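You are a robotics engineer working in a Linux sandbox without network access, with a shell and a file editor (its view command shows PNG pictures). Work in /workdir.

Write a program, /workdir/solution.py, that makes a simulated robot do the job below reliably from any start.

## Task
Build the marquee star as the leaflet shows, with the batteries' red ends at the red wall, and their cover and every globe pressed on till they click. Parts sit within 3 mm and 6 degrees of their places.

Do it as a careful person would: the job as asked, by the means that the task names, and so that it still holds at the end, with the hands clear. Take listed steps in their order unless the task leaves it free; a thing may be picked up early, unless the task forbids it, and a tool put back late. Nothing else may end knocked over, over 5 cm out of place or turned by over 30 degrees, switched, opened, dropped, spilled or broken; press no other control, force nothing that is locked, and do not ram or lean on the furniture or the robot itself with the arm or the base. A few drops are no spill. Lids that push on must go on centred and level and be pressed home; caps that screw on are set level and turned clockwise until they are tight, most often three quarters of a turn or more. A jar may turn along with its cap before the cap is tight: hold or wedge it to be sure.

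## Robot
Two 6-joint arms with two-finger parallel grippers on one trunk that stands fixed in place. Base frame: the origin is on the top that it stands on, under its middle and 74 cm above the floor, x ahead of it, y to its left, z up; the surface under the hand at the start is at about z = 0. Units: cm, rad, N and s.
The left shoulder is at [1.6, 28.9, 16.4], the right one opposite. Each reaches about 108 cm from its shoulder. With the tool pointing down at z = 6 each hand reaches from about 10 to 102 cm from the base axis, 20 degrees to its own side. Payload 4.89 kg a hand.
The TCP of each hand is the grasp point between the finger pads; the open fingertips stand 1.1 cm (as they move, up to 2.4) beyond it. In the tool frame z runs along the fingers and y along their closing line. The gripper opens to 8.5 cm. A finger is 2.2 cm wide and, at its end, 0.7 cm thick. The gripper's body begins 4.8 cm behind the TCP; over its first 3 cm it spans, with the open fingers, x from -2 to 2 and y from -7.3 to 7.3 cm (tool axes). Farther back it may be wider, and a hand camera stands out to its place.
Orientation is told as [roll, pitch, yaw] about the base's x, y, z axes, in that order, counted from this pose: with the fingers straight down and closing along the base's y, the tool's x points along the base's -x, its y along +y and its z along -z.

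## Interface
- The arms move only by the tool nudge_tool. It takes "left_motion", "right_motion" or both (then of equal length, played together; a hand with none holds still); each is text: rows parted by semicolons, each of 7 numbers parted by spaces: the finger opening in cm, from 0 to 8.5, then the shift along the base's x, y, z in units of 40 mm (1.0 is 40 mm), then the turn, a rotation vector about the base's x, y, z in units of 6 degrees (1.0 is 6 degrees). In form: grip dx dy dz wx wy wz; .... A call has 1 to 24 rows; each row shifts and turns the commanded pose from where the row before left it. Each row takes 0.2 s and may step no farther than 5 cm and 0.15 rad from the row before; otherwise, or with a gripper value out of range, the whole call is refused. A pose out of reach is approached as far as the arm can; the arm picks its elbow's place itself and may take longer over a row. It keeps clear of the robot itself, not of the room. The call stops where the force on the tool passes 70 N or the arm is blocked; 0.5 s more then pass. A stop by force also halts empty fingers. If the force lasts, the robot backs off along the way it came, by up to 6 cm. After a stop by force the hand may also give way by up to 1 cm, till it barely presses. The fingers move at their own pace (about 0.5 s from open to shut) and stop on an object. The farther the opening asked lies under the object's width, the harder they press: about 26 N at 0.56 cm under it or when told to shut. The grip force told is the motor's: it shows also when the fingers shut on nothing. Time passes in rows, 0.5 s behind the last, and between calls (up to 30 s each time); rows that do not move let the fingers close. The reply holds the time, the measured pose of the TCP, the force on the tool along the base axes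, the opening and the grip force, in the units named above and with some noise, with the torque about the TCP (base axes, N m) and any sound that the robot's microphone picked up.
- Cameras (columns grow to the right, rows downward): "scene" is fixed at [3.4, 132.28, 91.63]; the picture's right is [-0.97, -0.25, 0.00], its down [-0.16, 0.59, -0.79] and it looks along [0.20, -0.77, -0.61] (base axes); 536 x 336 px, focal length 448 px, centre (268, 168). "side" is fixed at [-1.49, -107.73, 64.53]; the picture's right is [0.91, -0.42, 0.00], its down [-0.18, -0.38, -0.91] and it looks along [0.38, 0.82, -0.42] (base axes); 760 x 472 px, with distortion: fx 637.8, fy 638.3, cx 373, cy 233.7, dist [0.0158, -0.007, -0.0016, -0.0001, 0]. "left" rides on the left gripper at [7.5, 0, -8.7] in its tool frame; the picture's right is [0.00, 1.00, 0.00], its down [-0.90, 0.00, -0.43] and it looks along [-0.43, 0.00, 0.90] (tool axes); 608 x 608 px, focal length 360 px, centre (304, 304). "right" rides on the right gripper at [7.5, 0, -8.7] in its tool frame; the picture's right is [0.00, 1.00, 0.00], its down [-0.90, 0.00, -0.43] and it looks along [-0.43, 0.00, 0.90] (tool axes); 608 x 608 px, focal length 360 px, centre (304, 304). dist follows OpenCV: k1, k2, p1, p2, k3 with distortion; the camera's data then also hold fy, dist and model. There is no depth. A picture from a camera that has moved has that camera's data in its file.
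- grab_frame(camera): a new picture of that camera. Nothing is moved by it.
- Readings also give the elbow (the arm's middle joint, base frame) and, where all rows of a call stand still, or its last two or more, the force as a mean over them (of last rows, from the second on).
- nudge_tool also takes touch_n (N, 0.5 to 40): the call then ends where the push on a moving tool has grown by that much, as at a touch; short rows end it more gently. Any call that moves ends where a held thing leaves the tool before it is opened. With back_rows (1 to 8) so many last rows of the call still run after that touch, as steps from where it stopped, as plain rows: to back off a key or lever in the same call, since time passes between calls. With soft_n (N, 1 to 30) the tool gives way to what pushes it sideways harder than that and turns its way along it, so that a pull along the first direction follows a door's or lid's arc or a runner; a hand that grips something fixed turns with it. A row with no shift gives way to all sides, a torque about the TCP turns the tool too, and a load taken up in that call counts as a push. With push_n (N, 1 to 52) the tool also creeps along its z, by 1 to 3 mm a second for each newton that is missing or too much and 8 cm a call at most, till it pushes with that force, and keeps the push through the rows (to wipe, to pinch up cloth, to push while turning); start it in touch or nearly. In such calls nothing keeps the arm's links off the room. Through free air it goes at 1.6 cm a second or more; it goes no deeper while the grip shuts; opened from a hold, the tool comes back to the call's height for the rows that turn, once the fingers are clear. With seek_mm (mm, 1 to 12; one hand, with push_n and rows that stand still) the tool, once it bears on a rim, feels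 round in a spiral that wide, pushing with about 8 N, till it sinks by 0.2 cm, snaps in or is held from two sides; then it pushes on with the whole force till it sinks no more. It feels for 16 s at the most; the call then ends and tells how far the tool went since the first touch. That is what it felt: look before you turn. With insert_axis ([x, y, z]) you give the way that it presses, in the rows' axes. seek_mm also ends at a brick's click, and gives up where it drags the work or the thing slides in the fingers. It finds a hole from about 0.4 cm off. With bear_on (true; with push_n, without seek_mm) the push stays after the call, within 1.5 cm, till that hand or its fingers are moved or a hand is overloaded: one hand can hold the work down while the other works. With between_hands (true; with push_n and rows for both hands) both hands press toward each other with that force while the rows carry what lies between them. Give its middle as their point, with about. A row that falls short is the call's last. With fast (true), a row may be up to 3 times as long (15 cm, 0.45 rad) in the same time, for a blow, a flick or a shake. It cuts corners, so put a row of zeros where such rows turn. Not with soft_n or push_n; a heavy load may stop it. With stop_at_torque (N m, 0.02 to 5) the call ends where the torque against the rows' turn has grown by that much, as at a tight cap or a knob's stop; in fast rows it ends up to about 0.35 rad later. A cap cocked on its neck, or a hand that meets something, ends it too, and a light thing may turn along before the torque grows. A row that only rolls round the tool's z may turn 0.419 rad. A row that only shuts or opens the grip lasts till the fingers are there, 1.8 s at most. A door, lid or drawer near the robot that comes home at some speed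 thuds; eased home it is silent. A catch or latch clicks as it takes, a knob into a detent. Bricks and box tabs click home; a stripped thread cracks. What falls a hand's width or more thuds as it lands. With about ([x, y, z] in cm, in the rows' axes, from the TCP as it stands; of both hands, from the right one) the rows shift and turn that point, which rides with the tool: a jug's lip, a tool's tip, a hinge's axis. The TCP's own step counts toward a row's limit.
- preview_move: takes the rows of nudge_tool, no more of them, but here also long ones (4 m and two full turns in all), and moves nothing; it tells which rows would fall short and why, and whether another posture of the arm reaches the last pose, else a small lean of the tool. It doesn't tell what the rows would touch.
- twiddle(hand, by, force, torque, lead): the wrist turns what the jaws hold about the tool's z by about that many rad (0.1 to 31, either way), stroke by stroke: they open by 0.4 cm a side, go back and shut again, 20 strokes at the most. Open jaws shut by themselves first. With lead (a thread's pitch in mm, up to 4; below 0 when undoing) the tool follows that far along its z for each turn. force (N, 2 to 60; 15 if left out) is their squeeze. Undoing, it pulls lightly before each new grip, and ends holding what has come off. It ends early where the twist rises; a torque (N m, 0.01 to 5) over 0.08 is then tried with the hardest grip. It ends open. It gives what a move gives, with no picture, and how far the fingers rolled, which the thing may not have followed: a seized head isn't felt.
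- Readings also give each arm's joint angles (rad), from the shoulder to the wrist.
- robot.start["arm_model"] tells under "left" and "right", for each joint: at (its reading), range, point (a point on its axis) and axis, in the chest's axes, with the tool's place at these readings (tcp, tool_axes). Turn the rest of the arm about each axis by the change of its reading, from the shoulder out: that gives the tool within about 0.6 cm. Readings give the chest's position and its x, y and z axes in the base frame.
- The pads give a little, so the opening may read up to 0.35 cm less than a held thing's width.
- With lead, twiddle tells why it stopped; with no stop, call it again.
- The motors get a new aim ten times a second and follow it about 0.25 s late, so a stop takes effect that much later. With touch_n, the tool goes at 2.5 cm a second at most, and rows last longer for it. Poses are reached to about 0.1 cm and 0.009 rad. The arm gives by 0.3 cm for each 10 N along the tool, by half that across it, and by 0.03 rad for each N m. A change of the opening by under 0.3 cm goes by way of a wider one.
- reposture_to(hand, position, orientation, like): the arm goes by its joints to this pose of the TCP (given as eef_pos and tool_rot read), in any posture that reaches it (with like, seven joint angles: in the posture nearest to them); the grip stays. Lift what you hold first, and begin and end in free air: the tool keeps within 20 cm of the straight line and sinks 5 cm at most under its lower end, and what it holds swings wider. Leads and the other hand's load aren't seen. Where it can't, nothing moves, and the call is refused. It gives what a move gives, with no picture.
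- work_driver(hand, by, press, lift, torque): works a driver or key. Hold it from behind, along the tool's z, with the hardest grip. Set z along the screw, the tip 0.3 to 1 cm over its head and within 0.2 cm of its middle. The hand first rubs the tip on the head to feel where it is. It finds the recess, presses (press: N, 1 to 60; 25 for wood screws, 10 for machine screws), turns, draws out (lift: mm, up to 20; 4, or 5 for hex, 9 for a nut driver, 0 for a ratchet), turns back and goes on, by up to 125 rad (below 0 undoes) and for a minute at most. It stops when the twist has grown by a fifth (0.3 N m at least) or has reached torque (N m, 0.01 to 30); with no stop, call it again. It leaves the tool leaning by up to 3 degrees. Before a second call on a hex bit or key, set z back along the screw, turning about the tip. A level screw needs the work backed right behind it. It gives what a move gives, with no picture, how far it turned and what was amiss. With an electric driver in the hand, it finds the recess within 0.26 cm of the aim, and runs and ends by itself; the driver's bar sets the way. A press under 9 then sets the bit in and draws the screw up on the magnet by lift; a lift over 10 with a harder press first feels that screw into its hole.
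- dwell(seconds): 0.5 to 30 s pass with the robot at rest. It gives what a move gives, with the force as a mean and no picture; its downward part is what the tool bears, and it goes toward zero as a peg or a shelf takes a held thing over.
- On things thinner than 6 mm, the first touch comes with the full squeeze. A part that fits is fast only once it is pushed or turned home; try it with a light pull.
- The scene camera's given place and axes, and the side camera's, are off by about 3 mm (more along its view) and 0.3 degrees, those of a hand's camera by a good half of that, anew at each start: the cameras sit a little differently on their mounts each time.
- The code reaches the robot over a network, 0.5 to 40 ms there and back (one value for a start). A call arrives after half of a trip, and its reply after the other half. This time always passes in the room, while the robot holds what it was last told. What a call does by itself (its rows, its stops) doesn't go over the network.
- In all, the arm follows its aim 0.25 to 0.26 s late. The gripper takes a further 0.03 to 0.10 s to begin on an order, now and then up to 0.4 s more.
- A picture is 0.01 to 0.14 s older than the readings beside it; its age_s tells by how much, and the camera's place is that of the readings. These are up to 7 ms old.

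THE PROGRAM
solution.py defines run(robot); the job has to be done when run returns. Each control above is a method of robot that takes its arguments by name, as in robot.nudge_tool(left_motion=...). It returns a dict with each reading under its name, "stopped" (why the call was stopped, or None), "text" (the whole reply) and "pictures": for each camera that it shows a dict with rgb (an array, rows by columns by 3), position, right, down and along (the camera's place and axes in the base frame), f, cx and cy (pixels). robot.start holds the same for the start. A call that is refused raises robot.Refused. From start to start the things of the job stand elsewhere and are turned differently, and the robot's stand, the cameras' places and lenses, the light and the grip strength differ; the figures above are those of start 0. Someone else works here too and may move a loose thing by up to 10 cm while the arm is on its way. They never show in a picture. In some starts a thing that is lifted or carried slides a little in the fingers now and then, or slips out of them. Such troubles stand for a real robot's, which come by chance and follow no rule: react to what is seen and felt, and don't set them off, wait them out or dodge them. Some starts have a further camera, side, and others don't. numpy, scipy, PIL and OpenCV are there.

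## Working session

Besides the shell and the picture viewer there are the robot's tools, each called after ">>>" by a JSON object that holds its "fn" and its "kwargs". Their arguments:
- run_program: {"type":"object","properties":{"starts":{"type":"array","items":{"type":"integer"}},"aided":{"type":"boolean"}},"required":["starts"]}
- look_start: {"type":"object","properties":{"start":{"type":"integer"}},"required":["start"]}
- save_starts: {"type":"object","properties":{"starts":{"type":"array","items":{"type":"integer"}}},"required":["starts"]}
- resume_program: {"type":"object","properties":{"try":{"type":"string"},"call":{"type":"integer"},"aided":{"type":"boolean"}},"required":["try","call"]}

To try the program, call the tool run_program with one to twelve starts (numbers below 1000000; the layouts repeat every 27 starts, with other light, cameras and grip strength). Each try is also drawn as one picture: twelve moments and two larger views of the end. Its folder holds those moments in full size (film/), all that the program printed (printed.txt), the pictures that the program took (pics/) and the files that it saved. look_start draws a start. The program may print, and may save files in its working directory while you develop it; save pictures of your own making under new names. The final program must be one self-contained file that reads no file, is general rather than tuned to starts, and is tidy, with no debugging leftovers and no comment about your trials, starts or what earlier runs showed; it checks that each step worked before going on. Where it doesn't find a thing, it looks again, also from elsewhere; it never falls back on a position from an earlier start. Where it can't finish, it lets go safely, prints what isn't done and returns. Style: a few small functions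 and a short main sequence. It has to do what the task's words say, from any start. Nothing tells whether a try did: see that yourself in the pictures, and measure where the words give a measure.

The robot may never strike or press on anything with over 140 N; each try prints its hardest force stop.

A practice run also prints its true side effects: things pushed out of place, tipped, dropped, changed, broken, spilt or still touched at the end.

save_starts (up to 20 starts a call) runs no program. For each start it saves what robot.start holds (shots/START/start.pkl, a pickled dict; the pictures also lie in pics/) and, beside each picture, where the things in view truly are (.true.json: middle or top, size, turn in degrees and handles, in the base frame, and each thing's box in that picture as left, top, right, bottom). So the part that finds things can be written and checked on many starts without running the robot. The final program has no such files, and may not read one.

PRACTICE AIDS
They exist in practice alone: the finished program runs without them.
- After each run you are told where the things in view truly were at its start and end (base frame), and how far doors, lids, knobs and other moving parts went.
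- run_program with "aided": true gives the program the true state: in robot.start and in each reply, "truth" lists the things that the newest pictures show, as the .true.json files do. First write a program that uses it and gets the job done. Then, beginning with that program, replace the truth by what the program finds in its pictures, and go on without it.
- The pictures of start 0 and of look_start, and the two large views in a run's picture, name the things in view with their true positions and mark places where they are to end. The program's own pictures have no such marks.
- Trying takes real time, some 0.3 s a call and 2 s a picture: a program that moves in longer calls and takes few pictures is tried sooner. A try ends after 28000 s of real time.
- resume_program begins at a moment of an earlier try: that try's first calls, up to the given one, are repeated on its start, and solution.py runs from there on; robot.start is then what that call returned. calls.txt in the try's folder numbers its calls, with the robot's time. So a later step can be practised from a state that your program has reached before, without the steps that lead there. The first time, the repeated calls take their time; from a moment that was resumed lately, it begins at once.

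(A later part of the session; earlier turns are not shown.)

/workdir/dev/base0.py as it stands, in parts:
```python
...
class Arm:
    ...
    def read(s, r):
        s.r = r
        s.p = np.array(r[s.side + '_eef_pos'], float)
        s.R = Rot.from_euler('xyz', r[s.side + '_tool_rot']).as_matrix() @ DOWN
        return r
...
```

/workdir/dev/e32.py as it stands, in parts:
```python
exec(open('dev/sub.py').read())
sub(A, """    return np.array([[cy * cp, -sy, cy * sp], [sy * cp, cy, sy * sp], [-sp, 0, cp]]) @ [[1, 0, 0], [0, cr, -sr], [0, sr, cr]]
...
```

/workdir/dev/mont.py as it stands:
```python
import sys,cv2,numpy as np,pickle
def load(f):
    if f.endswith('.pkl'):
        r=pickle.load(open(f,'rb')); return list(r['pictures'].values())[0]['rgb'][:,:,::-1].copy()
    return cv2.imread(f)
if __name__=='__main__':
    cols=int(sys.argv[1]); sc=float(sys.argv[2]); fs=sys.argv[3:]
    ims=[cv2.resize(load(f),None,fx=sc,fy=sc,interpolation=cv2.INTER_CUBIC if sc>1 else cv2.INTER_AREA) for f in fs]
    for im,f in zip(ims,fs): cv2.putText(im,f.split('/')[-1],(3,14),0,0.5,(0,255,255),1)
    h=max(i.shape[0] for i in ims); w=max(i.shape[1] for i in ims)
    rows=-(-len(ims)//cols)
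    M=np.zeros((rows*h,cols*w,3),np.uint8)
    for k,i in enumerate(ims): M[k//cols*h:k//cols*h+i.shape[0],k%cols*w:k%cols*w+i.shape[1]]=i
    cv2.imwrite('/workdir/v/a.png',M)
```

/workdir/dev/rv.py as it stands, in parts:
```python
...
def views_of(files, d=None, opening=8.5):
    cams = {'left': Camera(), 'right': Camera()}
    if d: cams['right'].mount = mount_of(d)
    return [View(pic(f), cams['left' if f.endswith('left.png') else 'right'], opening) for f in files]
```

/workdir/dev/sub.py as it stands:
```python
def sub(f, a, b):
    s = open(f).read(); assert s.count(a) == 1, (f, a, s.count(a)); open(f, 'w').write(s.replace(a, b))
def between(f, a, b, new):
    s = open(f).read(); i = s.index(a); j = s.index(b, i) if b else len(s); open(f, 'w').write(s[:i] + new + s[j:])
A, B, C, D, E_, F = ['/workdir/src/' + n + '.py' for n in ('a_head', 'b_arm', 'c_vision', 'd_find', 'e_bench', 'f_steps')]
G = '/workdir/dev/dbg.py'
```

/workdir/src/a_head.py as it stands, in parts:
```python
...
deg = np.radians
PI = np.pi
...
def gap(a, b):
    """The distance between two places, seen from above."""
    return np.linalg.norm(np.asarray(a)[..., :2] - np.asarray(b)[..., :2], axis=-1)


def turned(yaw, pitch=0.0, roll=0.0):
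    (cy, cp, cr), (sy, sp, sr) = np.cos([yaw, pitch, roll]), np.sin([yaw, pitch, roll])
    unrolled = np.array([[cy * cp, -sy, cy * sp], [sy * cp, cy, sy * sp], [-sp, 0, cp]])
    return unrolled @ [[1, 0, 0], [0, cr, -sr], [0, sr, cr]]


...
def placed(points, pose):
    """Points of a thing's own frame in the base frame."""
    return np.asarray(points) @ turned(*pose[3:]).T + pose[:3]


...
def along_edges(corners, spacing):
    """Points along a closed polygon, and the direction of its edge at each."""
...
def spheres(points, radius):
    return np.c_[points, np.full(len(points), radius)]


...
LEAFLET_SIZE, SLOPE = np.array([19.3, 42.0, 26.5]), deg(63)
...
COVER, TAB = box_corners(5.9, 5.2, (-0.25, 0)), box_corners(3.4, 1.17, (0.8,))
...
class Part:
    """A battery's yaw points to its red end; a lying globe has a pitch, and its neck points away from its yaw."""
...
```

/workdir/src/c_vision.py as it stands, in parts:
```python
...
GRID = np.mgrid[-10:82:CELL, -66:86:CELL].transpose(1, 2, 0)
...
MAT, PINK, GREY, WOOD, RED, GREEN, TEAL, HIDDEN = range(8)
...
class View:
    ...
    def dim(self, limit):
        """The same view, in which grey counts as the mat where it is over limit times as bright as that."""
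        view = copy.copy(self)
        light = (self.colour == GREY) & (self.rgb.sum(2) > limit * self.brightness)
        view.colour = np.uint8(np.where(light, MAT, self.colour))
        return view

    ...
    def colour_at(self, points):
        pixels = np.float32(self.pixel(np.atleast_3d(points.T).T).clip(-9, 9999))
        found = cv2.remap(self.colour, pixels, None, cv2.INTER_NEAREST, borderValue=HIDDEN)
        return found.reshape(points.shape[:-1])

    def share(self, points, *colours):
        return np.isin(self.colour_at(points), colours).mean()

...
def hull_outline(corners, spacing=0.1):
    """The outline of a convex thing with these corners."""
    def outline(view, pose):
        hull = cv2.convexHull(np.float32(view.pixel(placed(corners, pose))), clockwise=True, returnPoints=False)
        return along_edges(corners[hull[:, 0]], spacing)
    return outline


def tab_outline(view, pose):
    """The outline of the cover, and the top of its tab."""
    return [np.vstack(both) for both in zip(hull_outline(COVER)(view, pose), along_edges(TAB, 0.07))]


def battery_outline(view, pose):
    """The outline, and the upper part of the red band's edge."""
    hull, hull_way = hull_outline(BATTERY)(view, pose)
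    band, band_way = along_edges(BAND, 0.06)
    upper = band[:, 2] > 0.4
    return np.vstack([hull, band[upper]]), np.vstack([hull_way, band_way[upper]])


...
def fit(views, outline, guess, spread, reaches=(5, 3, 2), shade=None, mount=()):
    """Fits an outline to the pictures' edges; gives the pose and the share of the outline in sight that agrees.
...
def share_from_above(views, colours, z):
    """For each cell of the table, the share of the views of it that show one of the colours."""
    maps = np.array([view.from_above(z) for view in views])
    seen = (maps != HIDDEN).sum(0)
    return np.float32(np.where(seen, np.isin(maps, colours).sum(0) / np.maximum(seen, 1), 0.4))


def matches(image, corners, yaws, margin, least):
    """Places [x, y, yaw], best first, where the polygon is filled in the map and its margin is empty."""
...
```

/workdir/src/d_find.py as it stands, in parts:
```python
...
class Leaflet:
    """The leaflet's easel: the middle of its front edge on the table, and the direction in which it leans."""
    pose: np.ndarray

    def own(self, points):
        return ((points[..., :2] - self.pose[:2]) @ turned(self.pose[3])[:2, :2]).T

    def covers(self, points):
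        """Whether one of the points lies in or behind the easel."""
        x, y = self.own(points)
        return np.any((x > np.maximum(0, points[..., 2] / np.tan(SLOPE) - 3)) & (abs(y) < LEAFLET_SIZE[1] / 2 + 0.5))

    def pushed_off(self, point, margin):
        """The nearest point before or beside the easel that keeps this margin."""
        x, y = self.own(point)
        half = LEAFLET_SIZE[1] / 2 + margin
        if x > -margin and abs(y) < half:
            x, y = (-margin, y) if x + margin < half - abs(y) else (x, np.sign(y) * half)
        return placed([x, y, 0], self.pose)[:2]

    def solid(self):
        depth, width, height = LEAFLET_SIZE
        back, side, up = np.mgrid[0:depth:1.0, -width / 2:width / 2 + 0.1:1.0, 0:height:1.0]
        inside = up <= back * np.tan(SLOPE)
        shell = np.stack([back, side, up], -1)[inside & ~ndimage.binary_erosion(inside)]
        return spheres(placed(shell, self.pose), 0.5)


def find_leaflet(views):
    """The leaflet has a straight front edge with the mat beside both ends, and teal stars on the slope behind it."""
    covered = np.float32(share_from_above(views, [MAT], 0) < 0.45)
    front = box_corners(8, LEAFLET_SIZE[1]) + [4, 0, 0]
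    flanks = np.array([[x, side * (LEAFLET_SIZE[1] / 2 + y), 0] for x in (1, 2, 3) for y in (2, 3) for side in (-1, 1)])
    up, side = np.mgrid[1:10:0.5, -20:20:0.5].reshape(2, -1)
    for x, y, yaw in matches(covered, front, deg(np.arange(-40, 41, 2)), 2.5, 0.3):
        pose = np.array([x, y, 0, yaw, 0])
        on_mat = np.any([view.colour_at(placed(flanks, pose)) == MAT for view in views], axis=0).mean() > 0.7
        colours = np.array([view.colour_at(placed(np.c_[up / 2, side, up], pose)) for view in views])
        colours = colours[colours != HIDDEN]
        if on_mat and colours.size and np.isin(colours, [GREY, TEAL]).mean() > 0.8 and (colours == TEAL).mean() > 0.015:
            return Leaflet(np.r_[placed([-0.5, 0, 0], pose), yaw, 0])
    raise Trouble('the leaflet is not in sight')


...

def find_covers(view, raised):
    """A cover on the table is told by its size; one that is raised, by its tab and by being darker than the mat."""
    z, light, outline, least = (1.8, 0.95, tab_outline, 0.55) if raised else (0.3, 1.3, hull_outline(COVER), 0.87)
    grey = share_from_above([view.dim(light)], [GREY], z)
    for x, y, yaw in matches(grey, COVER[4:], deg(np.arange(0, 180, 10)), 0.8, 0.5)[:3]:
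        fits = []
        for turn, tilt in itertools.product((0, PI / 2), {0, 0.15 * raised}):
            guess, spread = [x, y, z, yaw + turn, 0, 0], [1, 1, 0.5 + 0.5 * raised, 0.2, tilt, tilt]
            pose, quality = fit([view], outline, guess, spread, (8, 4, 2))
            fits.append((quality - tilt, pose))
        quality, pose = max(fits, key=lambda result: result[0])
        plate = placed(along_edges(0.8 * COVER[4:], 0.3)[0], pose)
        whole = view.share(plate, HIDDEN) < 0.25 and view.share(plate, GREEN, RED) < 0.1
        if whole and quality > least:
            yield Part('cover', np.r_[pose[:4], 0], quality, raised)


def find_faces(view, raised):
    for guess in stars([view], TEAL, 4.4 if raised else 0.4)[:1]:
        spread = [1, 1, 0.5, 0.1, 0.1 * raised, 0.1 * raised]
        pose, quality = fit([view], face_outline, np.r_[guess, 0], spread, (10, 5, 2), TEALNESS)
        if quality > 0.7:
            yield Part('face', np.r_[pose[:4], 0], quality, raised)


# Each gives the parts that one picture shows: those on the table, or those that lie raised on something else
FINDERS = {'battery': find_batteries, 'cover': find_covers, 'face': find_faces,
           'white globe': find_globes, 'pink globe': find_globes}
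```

```bash
cd /workdir && cut -c1-900 runs/038_start20481/trace.txt; ls runs/038_start20481/pics | tail -8; python dev/mont.py 3 0.9 $(ls runs/038_start20481/pics/*_right.png | tail -3); grep -h "left the fingers" runs/0{27,28,29,32,33,36}*/printed.txt | sort | uniq -c;  grep -l "cover left the fingers" runs/*/printed.txt
```

```text
   1    0 [{'name': 'marquee star', 'centre': [28.5, 20.4, 2.4], 'size': [29.5, 28.0, 4.7], 'yaw': -91.0, 'tilt': 0, 'foot_top_z': [0.0, 4.7]}, {'name': 'battery cover', 'centre': [32.3, 19.4, 3.0], 'size': [5.9, 5.2, 1.0], 'yaw': -56.0, 'tilt': 53, 'foot_top_z': [0.6, 5.4]}]
  45  373   rim 9 [27.13 20.46  4.72 -0.62  0.  ] moved [ 0.13 -0.29 -0.62] q0.98 [ 0.12  0.04  0.1  -0.09 -0.03  0.01]
  45  373   leaflet [49.01 27.91  0.   10.    0.  ] star [27.13 20.46  0.   -0.62  0.  ] real 318
  45  373   loose cover [ 32.1  19.    1.5 122.8   0. ] 0.61; face [27.  54.8  0.4 50.5  0. ] 1.00; pink  [28.2 -2.1  1.8  0.   0. ] 1.00; pink  [ 41.6 -24.7   1.9   0.    0. ] 1.00; pink  [ 27.9 -16.4   2.1   0.    0. ] 1.00; pink  [50.9 -6.5  1.7  0.   0. ] 1.00; pink  [44.3 -3.   2.   0.   0. ] 1.00; white [ 24.5  -6.7   0.5 -10.5  73. ] 0.93; white [ 24.5 -11.9   1.9   0.    0. ] 1.00; white [ 30.7 -24.4   1.8   0.    0. ] 1.00; white [42.4 -8.5  1.8  0.   0. ] 1.00; white [ 33.4 -11.7   2.5   0.    0. ] 1.00
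  45  373 [{'name': 'battery cover', 'centre': [32.3, 19.4, 3.0], 'size': [5.9, 5.2, 1.0], 'yaw': -56.0, 'tilt': 53, 'foot_top_z': [0.6, 5.4]}]
  45  373 END pics 14 real 318
251_right.json
251_right.png
254_right.json
254_right.png
257_right.json
257_right.png
261_right.json
261_right.png
      2 Fitting a battery: the battery left the fingers.
      7 Fitting a cover: the cover left the fingers.
      5 Fitting a face: the face left the fingers.
      1 Fitting a white globe: the white globe left the fingers.
runs/024_start78/printed.txt
runs/025_start33/printed.txt
runs/026_start44/printed.txt
runs/028_start110/printed.txt
runs/028_start93/printed.txt
runs/030_start48/printed.txt
runs/030_start49/printed.txt
runs/030_start50/printed.txt
runs/030_start53/printed.txt
runs/030_start55/printed.txt
runs/031_start49/printed.txt
runs/031_start50/printed.txt
runs/031_start53/printed.txt
runs/031_start55/printed.txt
runs/032_start200/printed.txt
runs/032_start204/printed.txt
runs/033_start220/printed.txt
runs/036_start1234/printed.txt
runs/036_start20481/printed.txt
```

View /workdir/v/a.png

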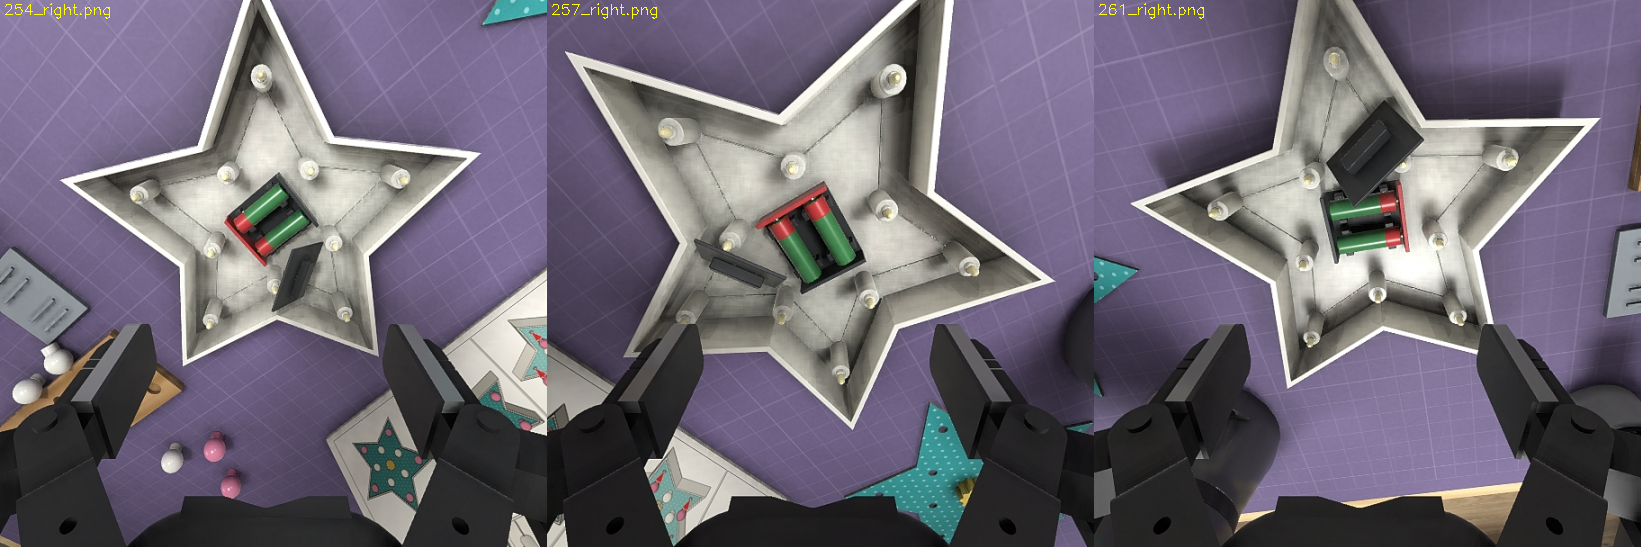

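```bash
cd /workdir && grep -h -A12 "cover left" runs/03[01]*/trace.txt | grep truth | cut -c1-120 | head -30
cat > dev/t_w2.py <<'EOF'
exec(open('dev/rv.py').read())
for d in sys.argv[1:]:
    fs = sorted([f for f in glob.glob(d + '/pics/*.png') if re.search(r'\d_(left|right)', f) and '/000_' not in f], key=lambda f: int(os.path.basename(f).split('_')[0]))
    fs = fs[-16:] if '037' in d or '038' in d else fs[:10]
    fs = [f for f in fs if json.load(open(f[:-4] + '.json'))['position'][2] > 33]
    V = views_of(fs)
    mat = share_from_above(V, [MAT], 0).mean(1)
    drop = ndimage.gaussian_filter1d(mat, 3, order=1); drop[GRID[:, 0, 0] < 62] = 0
    print(d, len(V), GRID[drop.argmin(), 0, 0], (mat[-96::4] * 100).astype(int))
EOF
python dev/t_w2.py runs/037_start310558 runs/038_start20481; ls runs/038_start20481/pics | wc -l;  ls runs/038_start20481/pics | grep png | tr '\n' ' '
```

```text
 250  402   truth [29.8, 2.8, 2.6] {'yaw': -16.0, 'tilt': 66}
 254  443   truth [29.8, 2.8, 2.6] {'yaw': -16.0, 'tilt': 66}
 263  459   truth [29.8, 2.8, 2.6] {'yaw': -16.0, 'tilt': 66}
 301  545   truth [33.9, 13.0, 3.0] {'yaw': 89.0, 'tilt': 0}
 304  581   truth [33.9, 13.0, 3.0] {'yaw': 89.0, 'tilt': 0}
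 275  521   truth [34.9, 13.5, 3.1] {'yaw': -88.0, 'tilt': 0}
 278  557   truth [34.9, 13.5, 3.1] {'yaw': -88.0, 'tilt': 0}
 254  480   truth [23.2, 16.7, 3.1] {'yaw': -89.0, 'tilt': 0}
 257  516   truth [23.2, 16.7, 3.1] {'yaw': -89.0, 'tilt': 0}
 191  326   truth [36.5, 13.1, 3.1] {'yaw': -90.0, 'tilt': 0}
 194  362   truth [36.5, 13.1, 3.1] {'yaw': -90.0, 'tilt': 0}
 374  701   truth [30.6, 14.1, 2.6] {'yaw': 102.0, 'tilt': 40}
 377  736   truth [30.6, 14.1, 2.6] {'yaw': 102.0, 'tilt': 40}
 387  756   truth [30.6, 14.1, 2.6] {'yaw': 102.0, 'tilt': 40}
 273  519   truth [34.9, 13.8, 3.0] {'yaw': -86.0, 'tilt': 1}
 276  554   truth [34.9, 13.8, 3.0] {'yaw': -86.0, 'tilt': 1}
 255  485   truth [23.1, 16.5, 3.0] {'yaw': -88.0, 'tilt': 0}
 258  520   truth [23.1, 16.5, 3.0] {'yaw': -88.0, 'tilt': 0}
 190  324   truth [36.3, 13.0, 3.1] {'yaw': -90.0, 'tilt': 0}
 193  359   truth [36.3, 13.0, 3.1] {'yaw': -90.0, 'tilt': 0}
runs/037_start310558 10 78.5 [82 82 54 54 56 57 57 56 56 56 58 57 57 55 53 52 53 52 51 50 49  6  6  6]
runs/038_start20481 10 73.5 [51 51 51 50 51 51 50 51 52 52 51 51 51 50 50 49  5  5  5  5  6  6  6  6]
28
213_scene.png 220_left.png 223_left.png 226_left.png 229_left.png 235_right.png 238_right.png 241_right.png 244_right.png 248_right.png 251_right.png 254_right.png 257_right.png 261_right.png 
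```

```bash
cd /workdir && python - <<'EOF'
exec(open('dev/sub.py').read())
sub(D, '''    """The leaflet's easel: the middle of its front edge on the table, and the direction in which it leans."""
    pose: np.ndarray
''', '''    """The leaflet's easel, and the room's wall behind it."""
    pose: np.ndarray  # the middle of its front edge on the table, and the direction in which it leans
    wall: float  # how far ahead of the robot the mat ends at the wall
''')
sub(D, '''        """The nearest point before or beside the easel that keeps this margin."""
        x, y = self.own(point)
''', '''        """The nearest point before or beside the easel that keeps this margin from it and from the wall."""
        x, y = self.own(np.minimum(point, [self.wall - margin, np.inf]))
''')
sub(D, '''        return spheres(placed(shell, self.pose), 0.5)
''', '''        wall = np.mgrid[1:2, -90:110:2, 0:34:2].reshape(3, -1).T + [self.wall, 0, 0]
        return np.r_[spheres(placed(shell, self.pose), 0.5), spheres(wall, 1)]
''')
sub(D, '''    covered = np.float32(share_from_above(views, [MAT], 0) < 0.45)
''', '''    mat = share_from_above(views, [MAT], 0)
''')
sub(D, "matches(covered, front,", "matches(np.float32(mat < 0.45), front,")
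sub(D, '''            return Leaflet(np.r_[placed([-0.5, 0, 0], pose), yaw, 0])
''', '''            ending = ndimage.gaussian_filter1d(mat.mean(1), 3, order=1) * (GRID[:, 0, 0] > x + LEAFLET_SIZE[0] - 3)
            return Leaflet(np.r_[placed([-0.5, 0, 0], pose), yaw, 0], GRID[ending.argmin(), 0, 0])
''')
EOF
python - <<'EOF'
import cv2, numpy as np
ims=[]
for f,(x,y) in (('254',(330,310)),('257',(215,295)),('261',(315,170))):
    im=cv2.imread(f'/workdir/runs/038_start20481/pics/{f}_right.png'); c=im[y-80:y+80,x-80:x+80]
    ims.append(cv2.resize(np.uint8(np.clip(c*2.5,0,255)),None,fx=3,fy=3,interpolation=cv2.INTER_CUBIC)); print(c[80,30:130:4].sum(1), im[20,20].sum())
cv2.imwrite('/workdir/v/a.png',np.hstack(ims))
EOF
```

```text
[628 618 496 497 515 563 659 490 364 150 157 131 211 141 166 195 353 371
 508 557 547 497 504 388 486] 423
[397 414 372 323  98 186 187 185 183 176 198  56 134 168 183 177 250 257
 255 408 413 428 409 402 372] 294
[470  83 124 113 197 146 149 148 158 141 146 142  55  82  96 106 119 129
 133 142 147 298 466 557 562] 370
```

View /workdir/v/a.png

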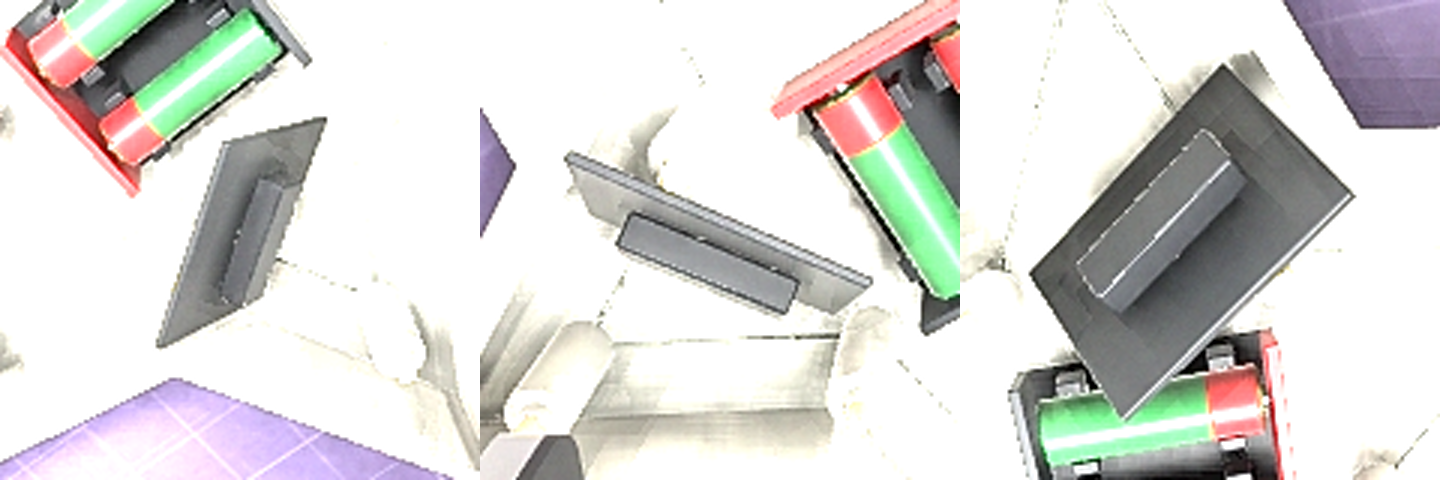

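```bash
cd /workdir && python - <<'EOF'
exec(open('dev/sub.py').read())
between(C, 'def tab_outline', 'def battery_outline', '''def tab_outline(view, pose):
    """The top of the cover's tab, if that side faces the camera."""
    in_sight = (view.eye - pose[:3]) @ turned(*pose[3:])[:, 2] > 0
    return [column[:len(column) * in_sight] for column in along_edges(TAB, 0.07)]


''')
between(D, 'def find_covers', 'def find_faces', '''def find_covers(view, raised):
    """A cover that lies flat on the table. For any other, one picture is too little."""
    grey = share_from_above([view.dim(1.3)], [GREY], 0.3)
    for x, y, yaw in [] if raised else matches(grey, COVER[4:], deg(np.arange(0, 180, 10)), 0.8, 0.5)[:3]:
        fits = [fit([view], hull_outline(COVER), [x, y, 0.3, yaw + turn, 0], [1, 1, 0.5, 0.2, 0], (8, 4, 2))
                for turn in (0, PI / 2)]
        pose, quality = max(fits, key=lambda result: result[1])
        plate = placed(along_edges(0.8 * COVER[4:], 0.3)[0], pose)
        if view.share(plate, HIDDEN) < 0.25 and view.share(plate, GREEN, RED) < 0.1 and quality > 0.87:
            yield Part('cover', pose, quality)


def darkness(views, points):
    """For groups of points in space, the share of the views in which each is dark grey. Near views count more."""
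    dark, total = 0, 1 / 60 ** 2
    for view in views:
        colour, weight = view.colour_at(points), np.linalg.norm(points[:, :1] - view.eye, axis=2) ** -2
        dark, total = dark + weight * (colour == GREY), total + weight * (colour != HIDDEN)
    return dark / total


def dark_plates(views, points):
    """Poses, the best first, that make the cover's plate dark and its margin light. It searches from these points."""
    inner = np.vstack([along_edges(scale * COVER[4:], 1.2)[0] for scale in (0.3, 0.6, 0.9)])
    probes = np.r_[inner, along_edges(1.15 * COVER[4:], 1.2)[0]] - [0, 0, 0.12]
    views, random = [view.dim(0.95) for view in views], np.random.default_rng(0)
    chance = darkness(views, points).ravel() ** 8 + 1e-9
    places = random.choice(points.reshape(-1, 3), (12000, 1), p=chance / chance.sum())
    guesses = np.dstack([places, Rotation.random(12000, random).as_quat()[:, None]])
    for count, spread in ((300, 0.6), (150, 0.4), (80, 0.3), (40, 0.2), (40, 0.12), (40, 0.07), (40, 0)):
        flat = guesses.reshape(-1, 7)
        dark = darkness(views, probes @ Rotation.from_quat(flat[:, 3:]).inv().as_matrix() + flat[:, None, :3])
        merit = (dark[:, :len(inner)].mean(1) - dark[:, len(inner):].mean(1)).reshape(guesses.shape[:2])
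        best = np.argsort(-merit.max(1))[:count]
        steps = random.normal(0, spread, (count, 24, 7)) * np.repeat([1, 0.2], [3, 4])
        guesses = guesses[best, merit.argmax(1)[best], None] + steps
    global MERIT; MERIT = merit.max(1)[best]
    return [np.r_[guess[:3], Rotation.from_quat(guess[3:]).as_euler('ZYX')] for guess in guesses[:, 0]]


''')
EOF
cat > dev/t_tum.py <<'EOF'
exec(open('dev/rv.py').read())
import time
d='runs/038_start20481'
fs = sorted([f for f in glob.glob(d + '/pics/*.png') if re.search(r'\d_(left|right)', f)], key=lambda f: int(os.path.basename(f).split('_')[0]))
V = views_of(fs, d)
for views in (V, V[-3:]):
    cells = GRID[::2, ::2][gap(GRID[::2, ::2], [30, 14]) < 15]
    pts = np.stack([np.c_[cells, np.full(len(cells), z)] for z in np.arange(0.3, 6, 0.5)], 1)
    t=time.time(); P = dark_plates(views, pts); print(time.time()-t)
    for p, m in list(zip(P, MERIT))[:40:4]:
        t=time.time(); q, qq = fit(V[-3:], hull_outline(COVER), p, [.5,.5,.5,.2,.2,.2], (6,3,2)); 
        print(p[:3], turned(*p[3:])[:,2], '%.2f'%m, '->', q[:3], turned(*q[3:])[:,2], turned(*q[3:])[:,0], '%.2f %.2fs'%(qq, time.time()-t))
EOF
python dev/t_tum.py
```

```text
1.0828542709350586
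[32.42 19.23  2.74] [0.57 0.49 0.65] 0.73 -> [32.23 19.32  2.82] [0.67 0.45 0.59] [-0.55  0.83  0.  ] 0.89 0.03s
[32.23 19.17  2.76] [-0.53 -0.48 -0.7 ] 0.70 -> [32.32 19.29  2.83] [-0.59 -0.43 -0.68] [-0.55  0.83 -0.04] 0.60 0.05s
[32.26 19.33  3.06] [0.6  0.5  0.62] 0.65 -> [32.14 19.48  2.98] [0.57 0.5  0.65] [-0.44 -0.48  0.76] 0.37 0.07s
[31.78 19.45  3.24] [-0.6  -0.33 -0.73] 0.64 -> [31.79 19.54  3.26] [-0.62 -0.38 -0.69] [-0.67  0.72  0.2 ] 0.38 0.08s
[32.09 19.14  3.55] [-0.45 -0.56 -0.7 ] 0.62 -> [32.26 19.19  3.35] [-0.51 -0.54 -0.66] [ 0.52 -0.81  0.26] 0.40 0.10s
[32.03 19.01  3.52] [-0.58 -0.41 -0.7 ] 0.61 -> [32.09 18.87  3.65] [-0.61 -0.46 -0.64] [-0.65 -0.17  0.74] 0.44 0.08s
[32.27 19.06  3.62] [0.63 0.31 0.71] 0.60 -> [32.23 19.16  3.61] [0.68 0.3  0.67] [ 0.59  0.31 -0.74] 0.35 0.06s
[31.97 19.04  3.68] [-0.57 -0.35 -0.74] 0.58 -> [31.74 19.07  3.75] [-0.64 -0.35 -0.69] [-0.76  0.4   0.5 ] 0.32 0.07s
[32.37 18.96  3.34] [0.53 0.39 0.75] 0.57 -> [32.34 18.83  3.34] [0.59 0.42 0.69] [ 0.79 -0.45 -0.41] 0.33 0.06s
[31.79 19.74  3.85] [0.54 0.45 0.71] 0.55 -> [31.62 19.56  4.05] [0.61 0.43 0.67] [ 0.14  0.77 -0.63] 0.34 0.08s
0.3073251247406006
[31.83 19.48  3.82] [0.61 0.36 0.7 ] 0.73 -> [31.94 19.56  3.68] [0.66 0.35 0.66] [ 0.66 -0.69 -0.3 ] 0.40 0.06s
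[32.46 19.2   3.11] [0.66 0.29 0.7 ] 0.67 -> [32.47 19.31  3.05] [0.68 0.31 0.67] [ 0.59 -0.76 -0.26] 0.43 0.05s
[31.82 19.48  3.23] [-0.62 -0.41 -0.67] 0.65 -> [31.96 19.58  3.13] [-0.64 -0.37 -0.68] [ 0.61 -0.78 -0.16] 0.53 0.05s
[32.15 19.14  3.36] [-0.56 -0.38 -0.74] 0.63 -> [32.12 19.23  3.24] [-0.66 -0.35 -0.66] [ 0.64 -0.73 -0.25] 0.42 0.06s
[31.7 19.4  3.8] [-0.57 -0.39 -0.72] 0.62 -> [31.67 19.41  3.73] [-0.65 -0.37 -0.67] [-0.58  0.81  0.11] 0.49 0.04s
[32.64 18.92  3.  ] [0.62 0.38 0.69] 0.61 -> [32.62 19.03  3.19] [0.61 0.46 0.65] [ 0.64  0.2  -0.74] 0.43 0.04s
[32.06 19.07  3.73] [-0.47 -0.53 -0.71] 0.60 -> [31.98 19.17  3.51] [-0.51 -0.55 -0.66] [-0.63  0.76 -0.14] 0.42 0.06s
[32.97 19.37  2.16] [0.57 0.41 0.71] 0.59 -> [32.59 19.31  2.91] [0.58 0.45 0.68] [-0.49  0.86 -0.15] 0.50 0.06s
[32.65 18.6   3.1 ] [0.53 0.42 0.74] 0.57 -> [32.62 18.75  2.97] [0.57 0.44 0.69] [-0.08  0.87 -0.49] 0.31 0.05s
[32.5  19.08  2.62] [-0.49 -0.5  -0.72] 0.56 -> [32.44 19.1   2.58] [-0.59 -0.49 -0.65] [-0.29 -0.61  0.73] 0.34 0.09s
```

```bash
cd /workdir && python - <<'EOF'
exec(open('dev/sub.py').read())
between(D, 'def dark_plates', 'def find_faces', '''def dark_plates(views, points):
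    """Poses, the best first, that make the cover's plate dark and its margin light. It searches from these points."""
    def rings(*scales):
        return np.vstack([along_edges(scale * COVER[4:], 1.0)[0] for scale in scales]) - [0, 0, 0.12]

    def merits(guesses):
        axes = Rotation.from_quat(guesses[:, 3:]).inv().as_matrix()
        plate, margin = (darkness(views, own @ axes + guesses[:, None, :3]).mean(1)
                         for own in (rings(0.25, 0.55, 0.8, 0.94), rings(1.08, 1.25)))
        return plate ** 2 - 0.8 * margin

    views, random = [view.dim(0.95) for view in views], np.random.default_rng(0)
    chance = darkness(views, points).ravel() ** 8 + 1e-9
    guesses = np.c_[random.choice(points.reshape(-1, 3), 12000, p=chance / chance.sum()),
                    Rotation.random(12000, random).as_quat()]
    for spread in np.geomspace(0.6, 0.08, 16):
        guesses = guesses[np.argsort(-merits(guesses))[:int(8 + 600 * spread ** 2)]]
        steps = random.normal(0, spread, (len(guesses), 24, 7)) * np.repeat([1, 0.2], [3, 4])
        steps[:, 0] = 0
        best = merits((guesses[:, None] + steps).reshape(-1, 7)).reshape(-1, 24).argmax(1)
        guesses += steps[np.arange(len(guesses)), best]
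    global MERIT; MERIT = merits(guesses)
    return np.c_[guesses[:, :3], Rotation.from_quat(guesses[:, 3:]).as_euler('ZYX')]


''')
EOF
sed -i 's/\[:40:4\]/[:10]/' dev/t_tum.py; python dev/t_tum.py
python - <<'EOF'
import sys; sys.argv=['']
exec(open('/workdir/dev/rv.py').read())
d='/workdir/runs/038_start20481'
fs = sorted([f for f in glob.glob(d + '/pics/*.png') if re.search(r'\d_(left|right)', f)], key=lambda f: int(os.path.basename(f).split('_')[0]))
V = views_of(fs, d)
cv2.imwrite('/workdir/v/a.png', cv2.resize(np.vstack([np.hstack([np.uint8((v.dim(l).colour==GREY)*255+(v.colour==HIDDEN)*100) for v in V[-3:]]) for l in (0.95,0.7)]),None,fx=.7,fy=.7))
EOF
```

```text
2.259716749191284
[32.02 19.12  2.81] [-0.65 -0.45 -0.61] 0.69 -> [32.06 19.21  2.67] [-0.67 -0.45 -0.59] [-0.55  0.83  0.  ] 0.88 0.04s
[32.32 19.3   2.92] [0.64 0.45 0.62] 0.68 -> [32.23 19.32  2.82] [0.67 0.45 0.59] [ 0.55 -0.83 -0.  ] 0.88 0.04s
[32.02 19.15  2.83] [-0.64 -0.46 -0.61] 0.70 -> [32.06 19.21  2.67] [-0.67 -0.45 -0.59] [-0.55  0.83  0.  ] 0.88 0.03s
[32.24 19.24  2.95] [0.66 0.42 0.62] 0.68 -> [32.23 19.32  2.82] [0.67 0.45 0.59] [-0.55  0.83  0.  ] 0.88 0.04s
[32.29 19.28  2.89] [0.61 0.48 0.63] 0.67 -> [32.23 19.32  2.82] [0.67 0.45 0.59] [-0.55  0.83  0.  ] 0.88 0.04s
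[32.27 19.28  2.86] [0.62 0.47 0.63] 0.68 -> [32.23 19.32  2.82] [0.67 0.45 0.59] [-0.55  0.83  0.  ] 0.88 0.03s
[32.2  19.22  2.98] [0.64 0.46 0.61] 0.68 -> [32.23 19.32  2.82] [0.67 0.45 0.59] [-0.55  0.83  0.  ] 0.88 0.03s
[32.05 19.15  2.64] [-0.66 -0.46 -0.6 ] 0.67 -> [32.06 19.21  2.67] [-0.67 -0.45 -0.59] [-0.55  0.83  0.  ] 0.88 0.03s
[32.2  19.18  2.43] [-0.66 -0.42 -0.63] 0.65 -> [32.06 19.21  2.67] [-0.67 -0.45 -0.59] [-0.55  0.83  0.  ] 0.88 0.04s
[32.16 19.2   2.64] [-0.65 -0.47 -0.6 ] 0.65 -> [32.06 19.21  2.67] [-0.67 -0.45 -0.59] [ 0.55 -0.83 -0.  ] 0.88 0.03s
0.6777009963989258
[32.3  19.32  2.8 ] [0.66 0.43 0.62] 0.65 -> [32.23 19.32  2.82] [0.67 0.45 0.59] [ 0.55 -0.83 -0.  ] 0.88 0.04s
[32.34 19.32  2.66] [0.64 0.45 0.62] 0.65 -> [32.23 19.32  2.82] [0.67 0.45 0.59] [ 0.55 -0.83 -0.  ] 0.88 0.04s
[32.33 19.27  2.88] [0.64 0.44 0.63] 0.65 -> [32.23 19.32  2.82] [0.67 0.45 0.59] [ 0.55 -0.83 -0.  ] 0.88 0.03s
[32.07 19.12  2.84] [-0.65 -0.43 -0.62] 0.65 -> [32.06 19.21  2.67] [-0.67 -0.45 -0.59] [-0.55  0.83  0.  ] 0.88 0.04s
[32.11 19.12  2.88] [-0.65 -0.4  -0.64] 0.63 -> [32.06 19.21  2.67] [-0.67 -0.45 -0.59] [ 0.55 -0.83 -0.  ] 0.88 0.04s
[32.25 19.31  2.98] [0.65 0.43 0.63] 0.64 -> [32.23 19.32  2.82] [0.67 0.45 0.59] [-0.55  0.83  0.  ] 0.88 0.04s
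[32.1  19.28  2.86] [-0.63 -0.42 -0.65] 0.62 -> [32.06 19.21  2.67] [-0.67 -0.45 -0.59] [-0.55  0.83  0.  ] 0.89 0.04s
[32.29 19.09  2.62] [-0.64 -0.47 -0.61] 0.60 -> [32.42 19.05  2.39] [-0.67 -0.45 -0.59] [ 0.49  0.33 -0.81] 0.56 0.04s
[32.42 19.07  2.65] [0.65 0.47 0.6 ] 0.59 -> [32.23 19.32  2.82] [0.67 0.45 0.59] [-0.55  0.83  0.  ] 0.88 0.05s
[32.61 19.16  2.44] [0.65 0.48 0.6 ] 0.59 -> [32.59 19.16  2.54] [0.67 0.45 0.59] [ 0.49  0.33 -0.81] 0.56 0.04s
```

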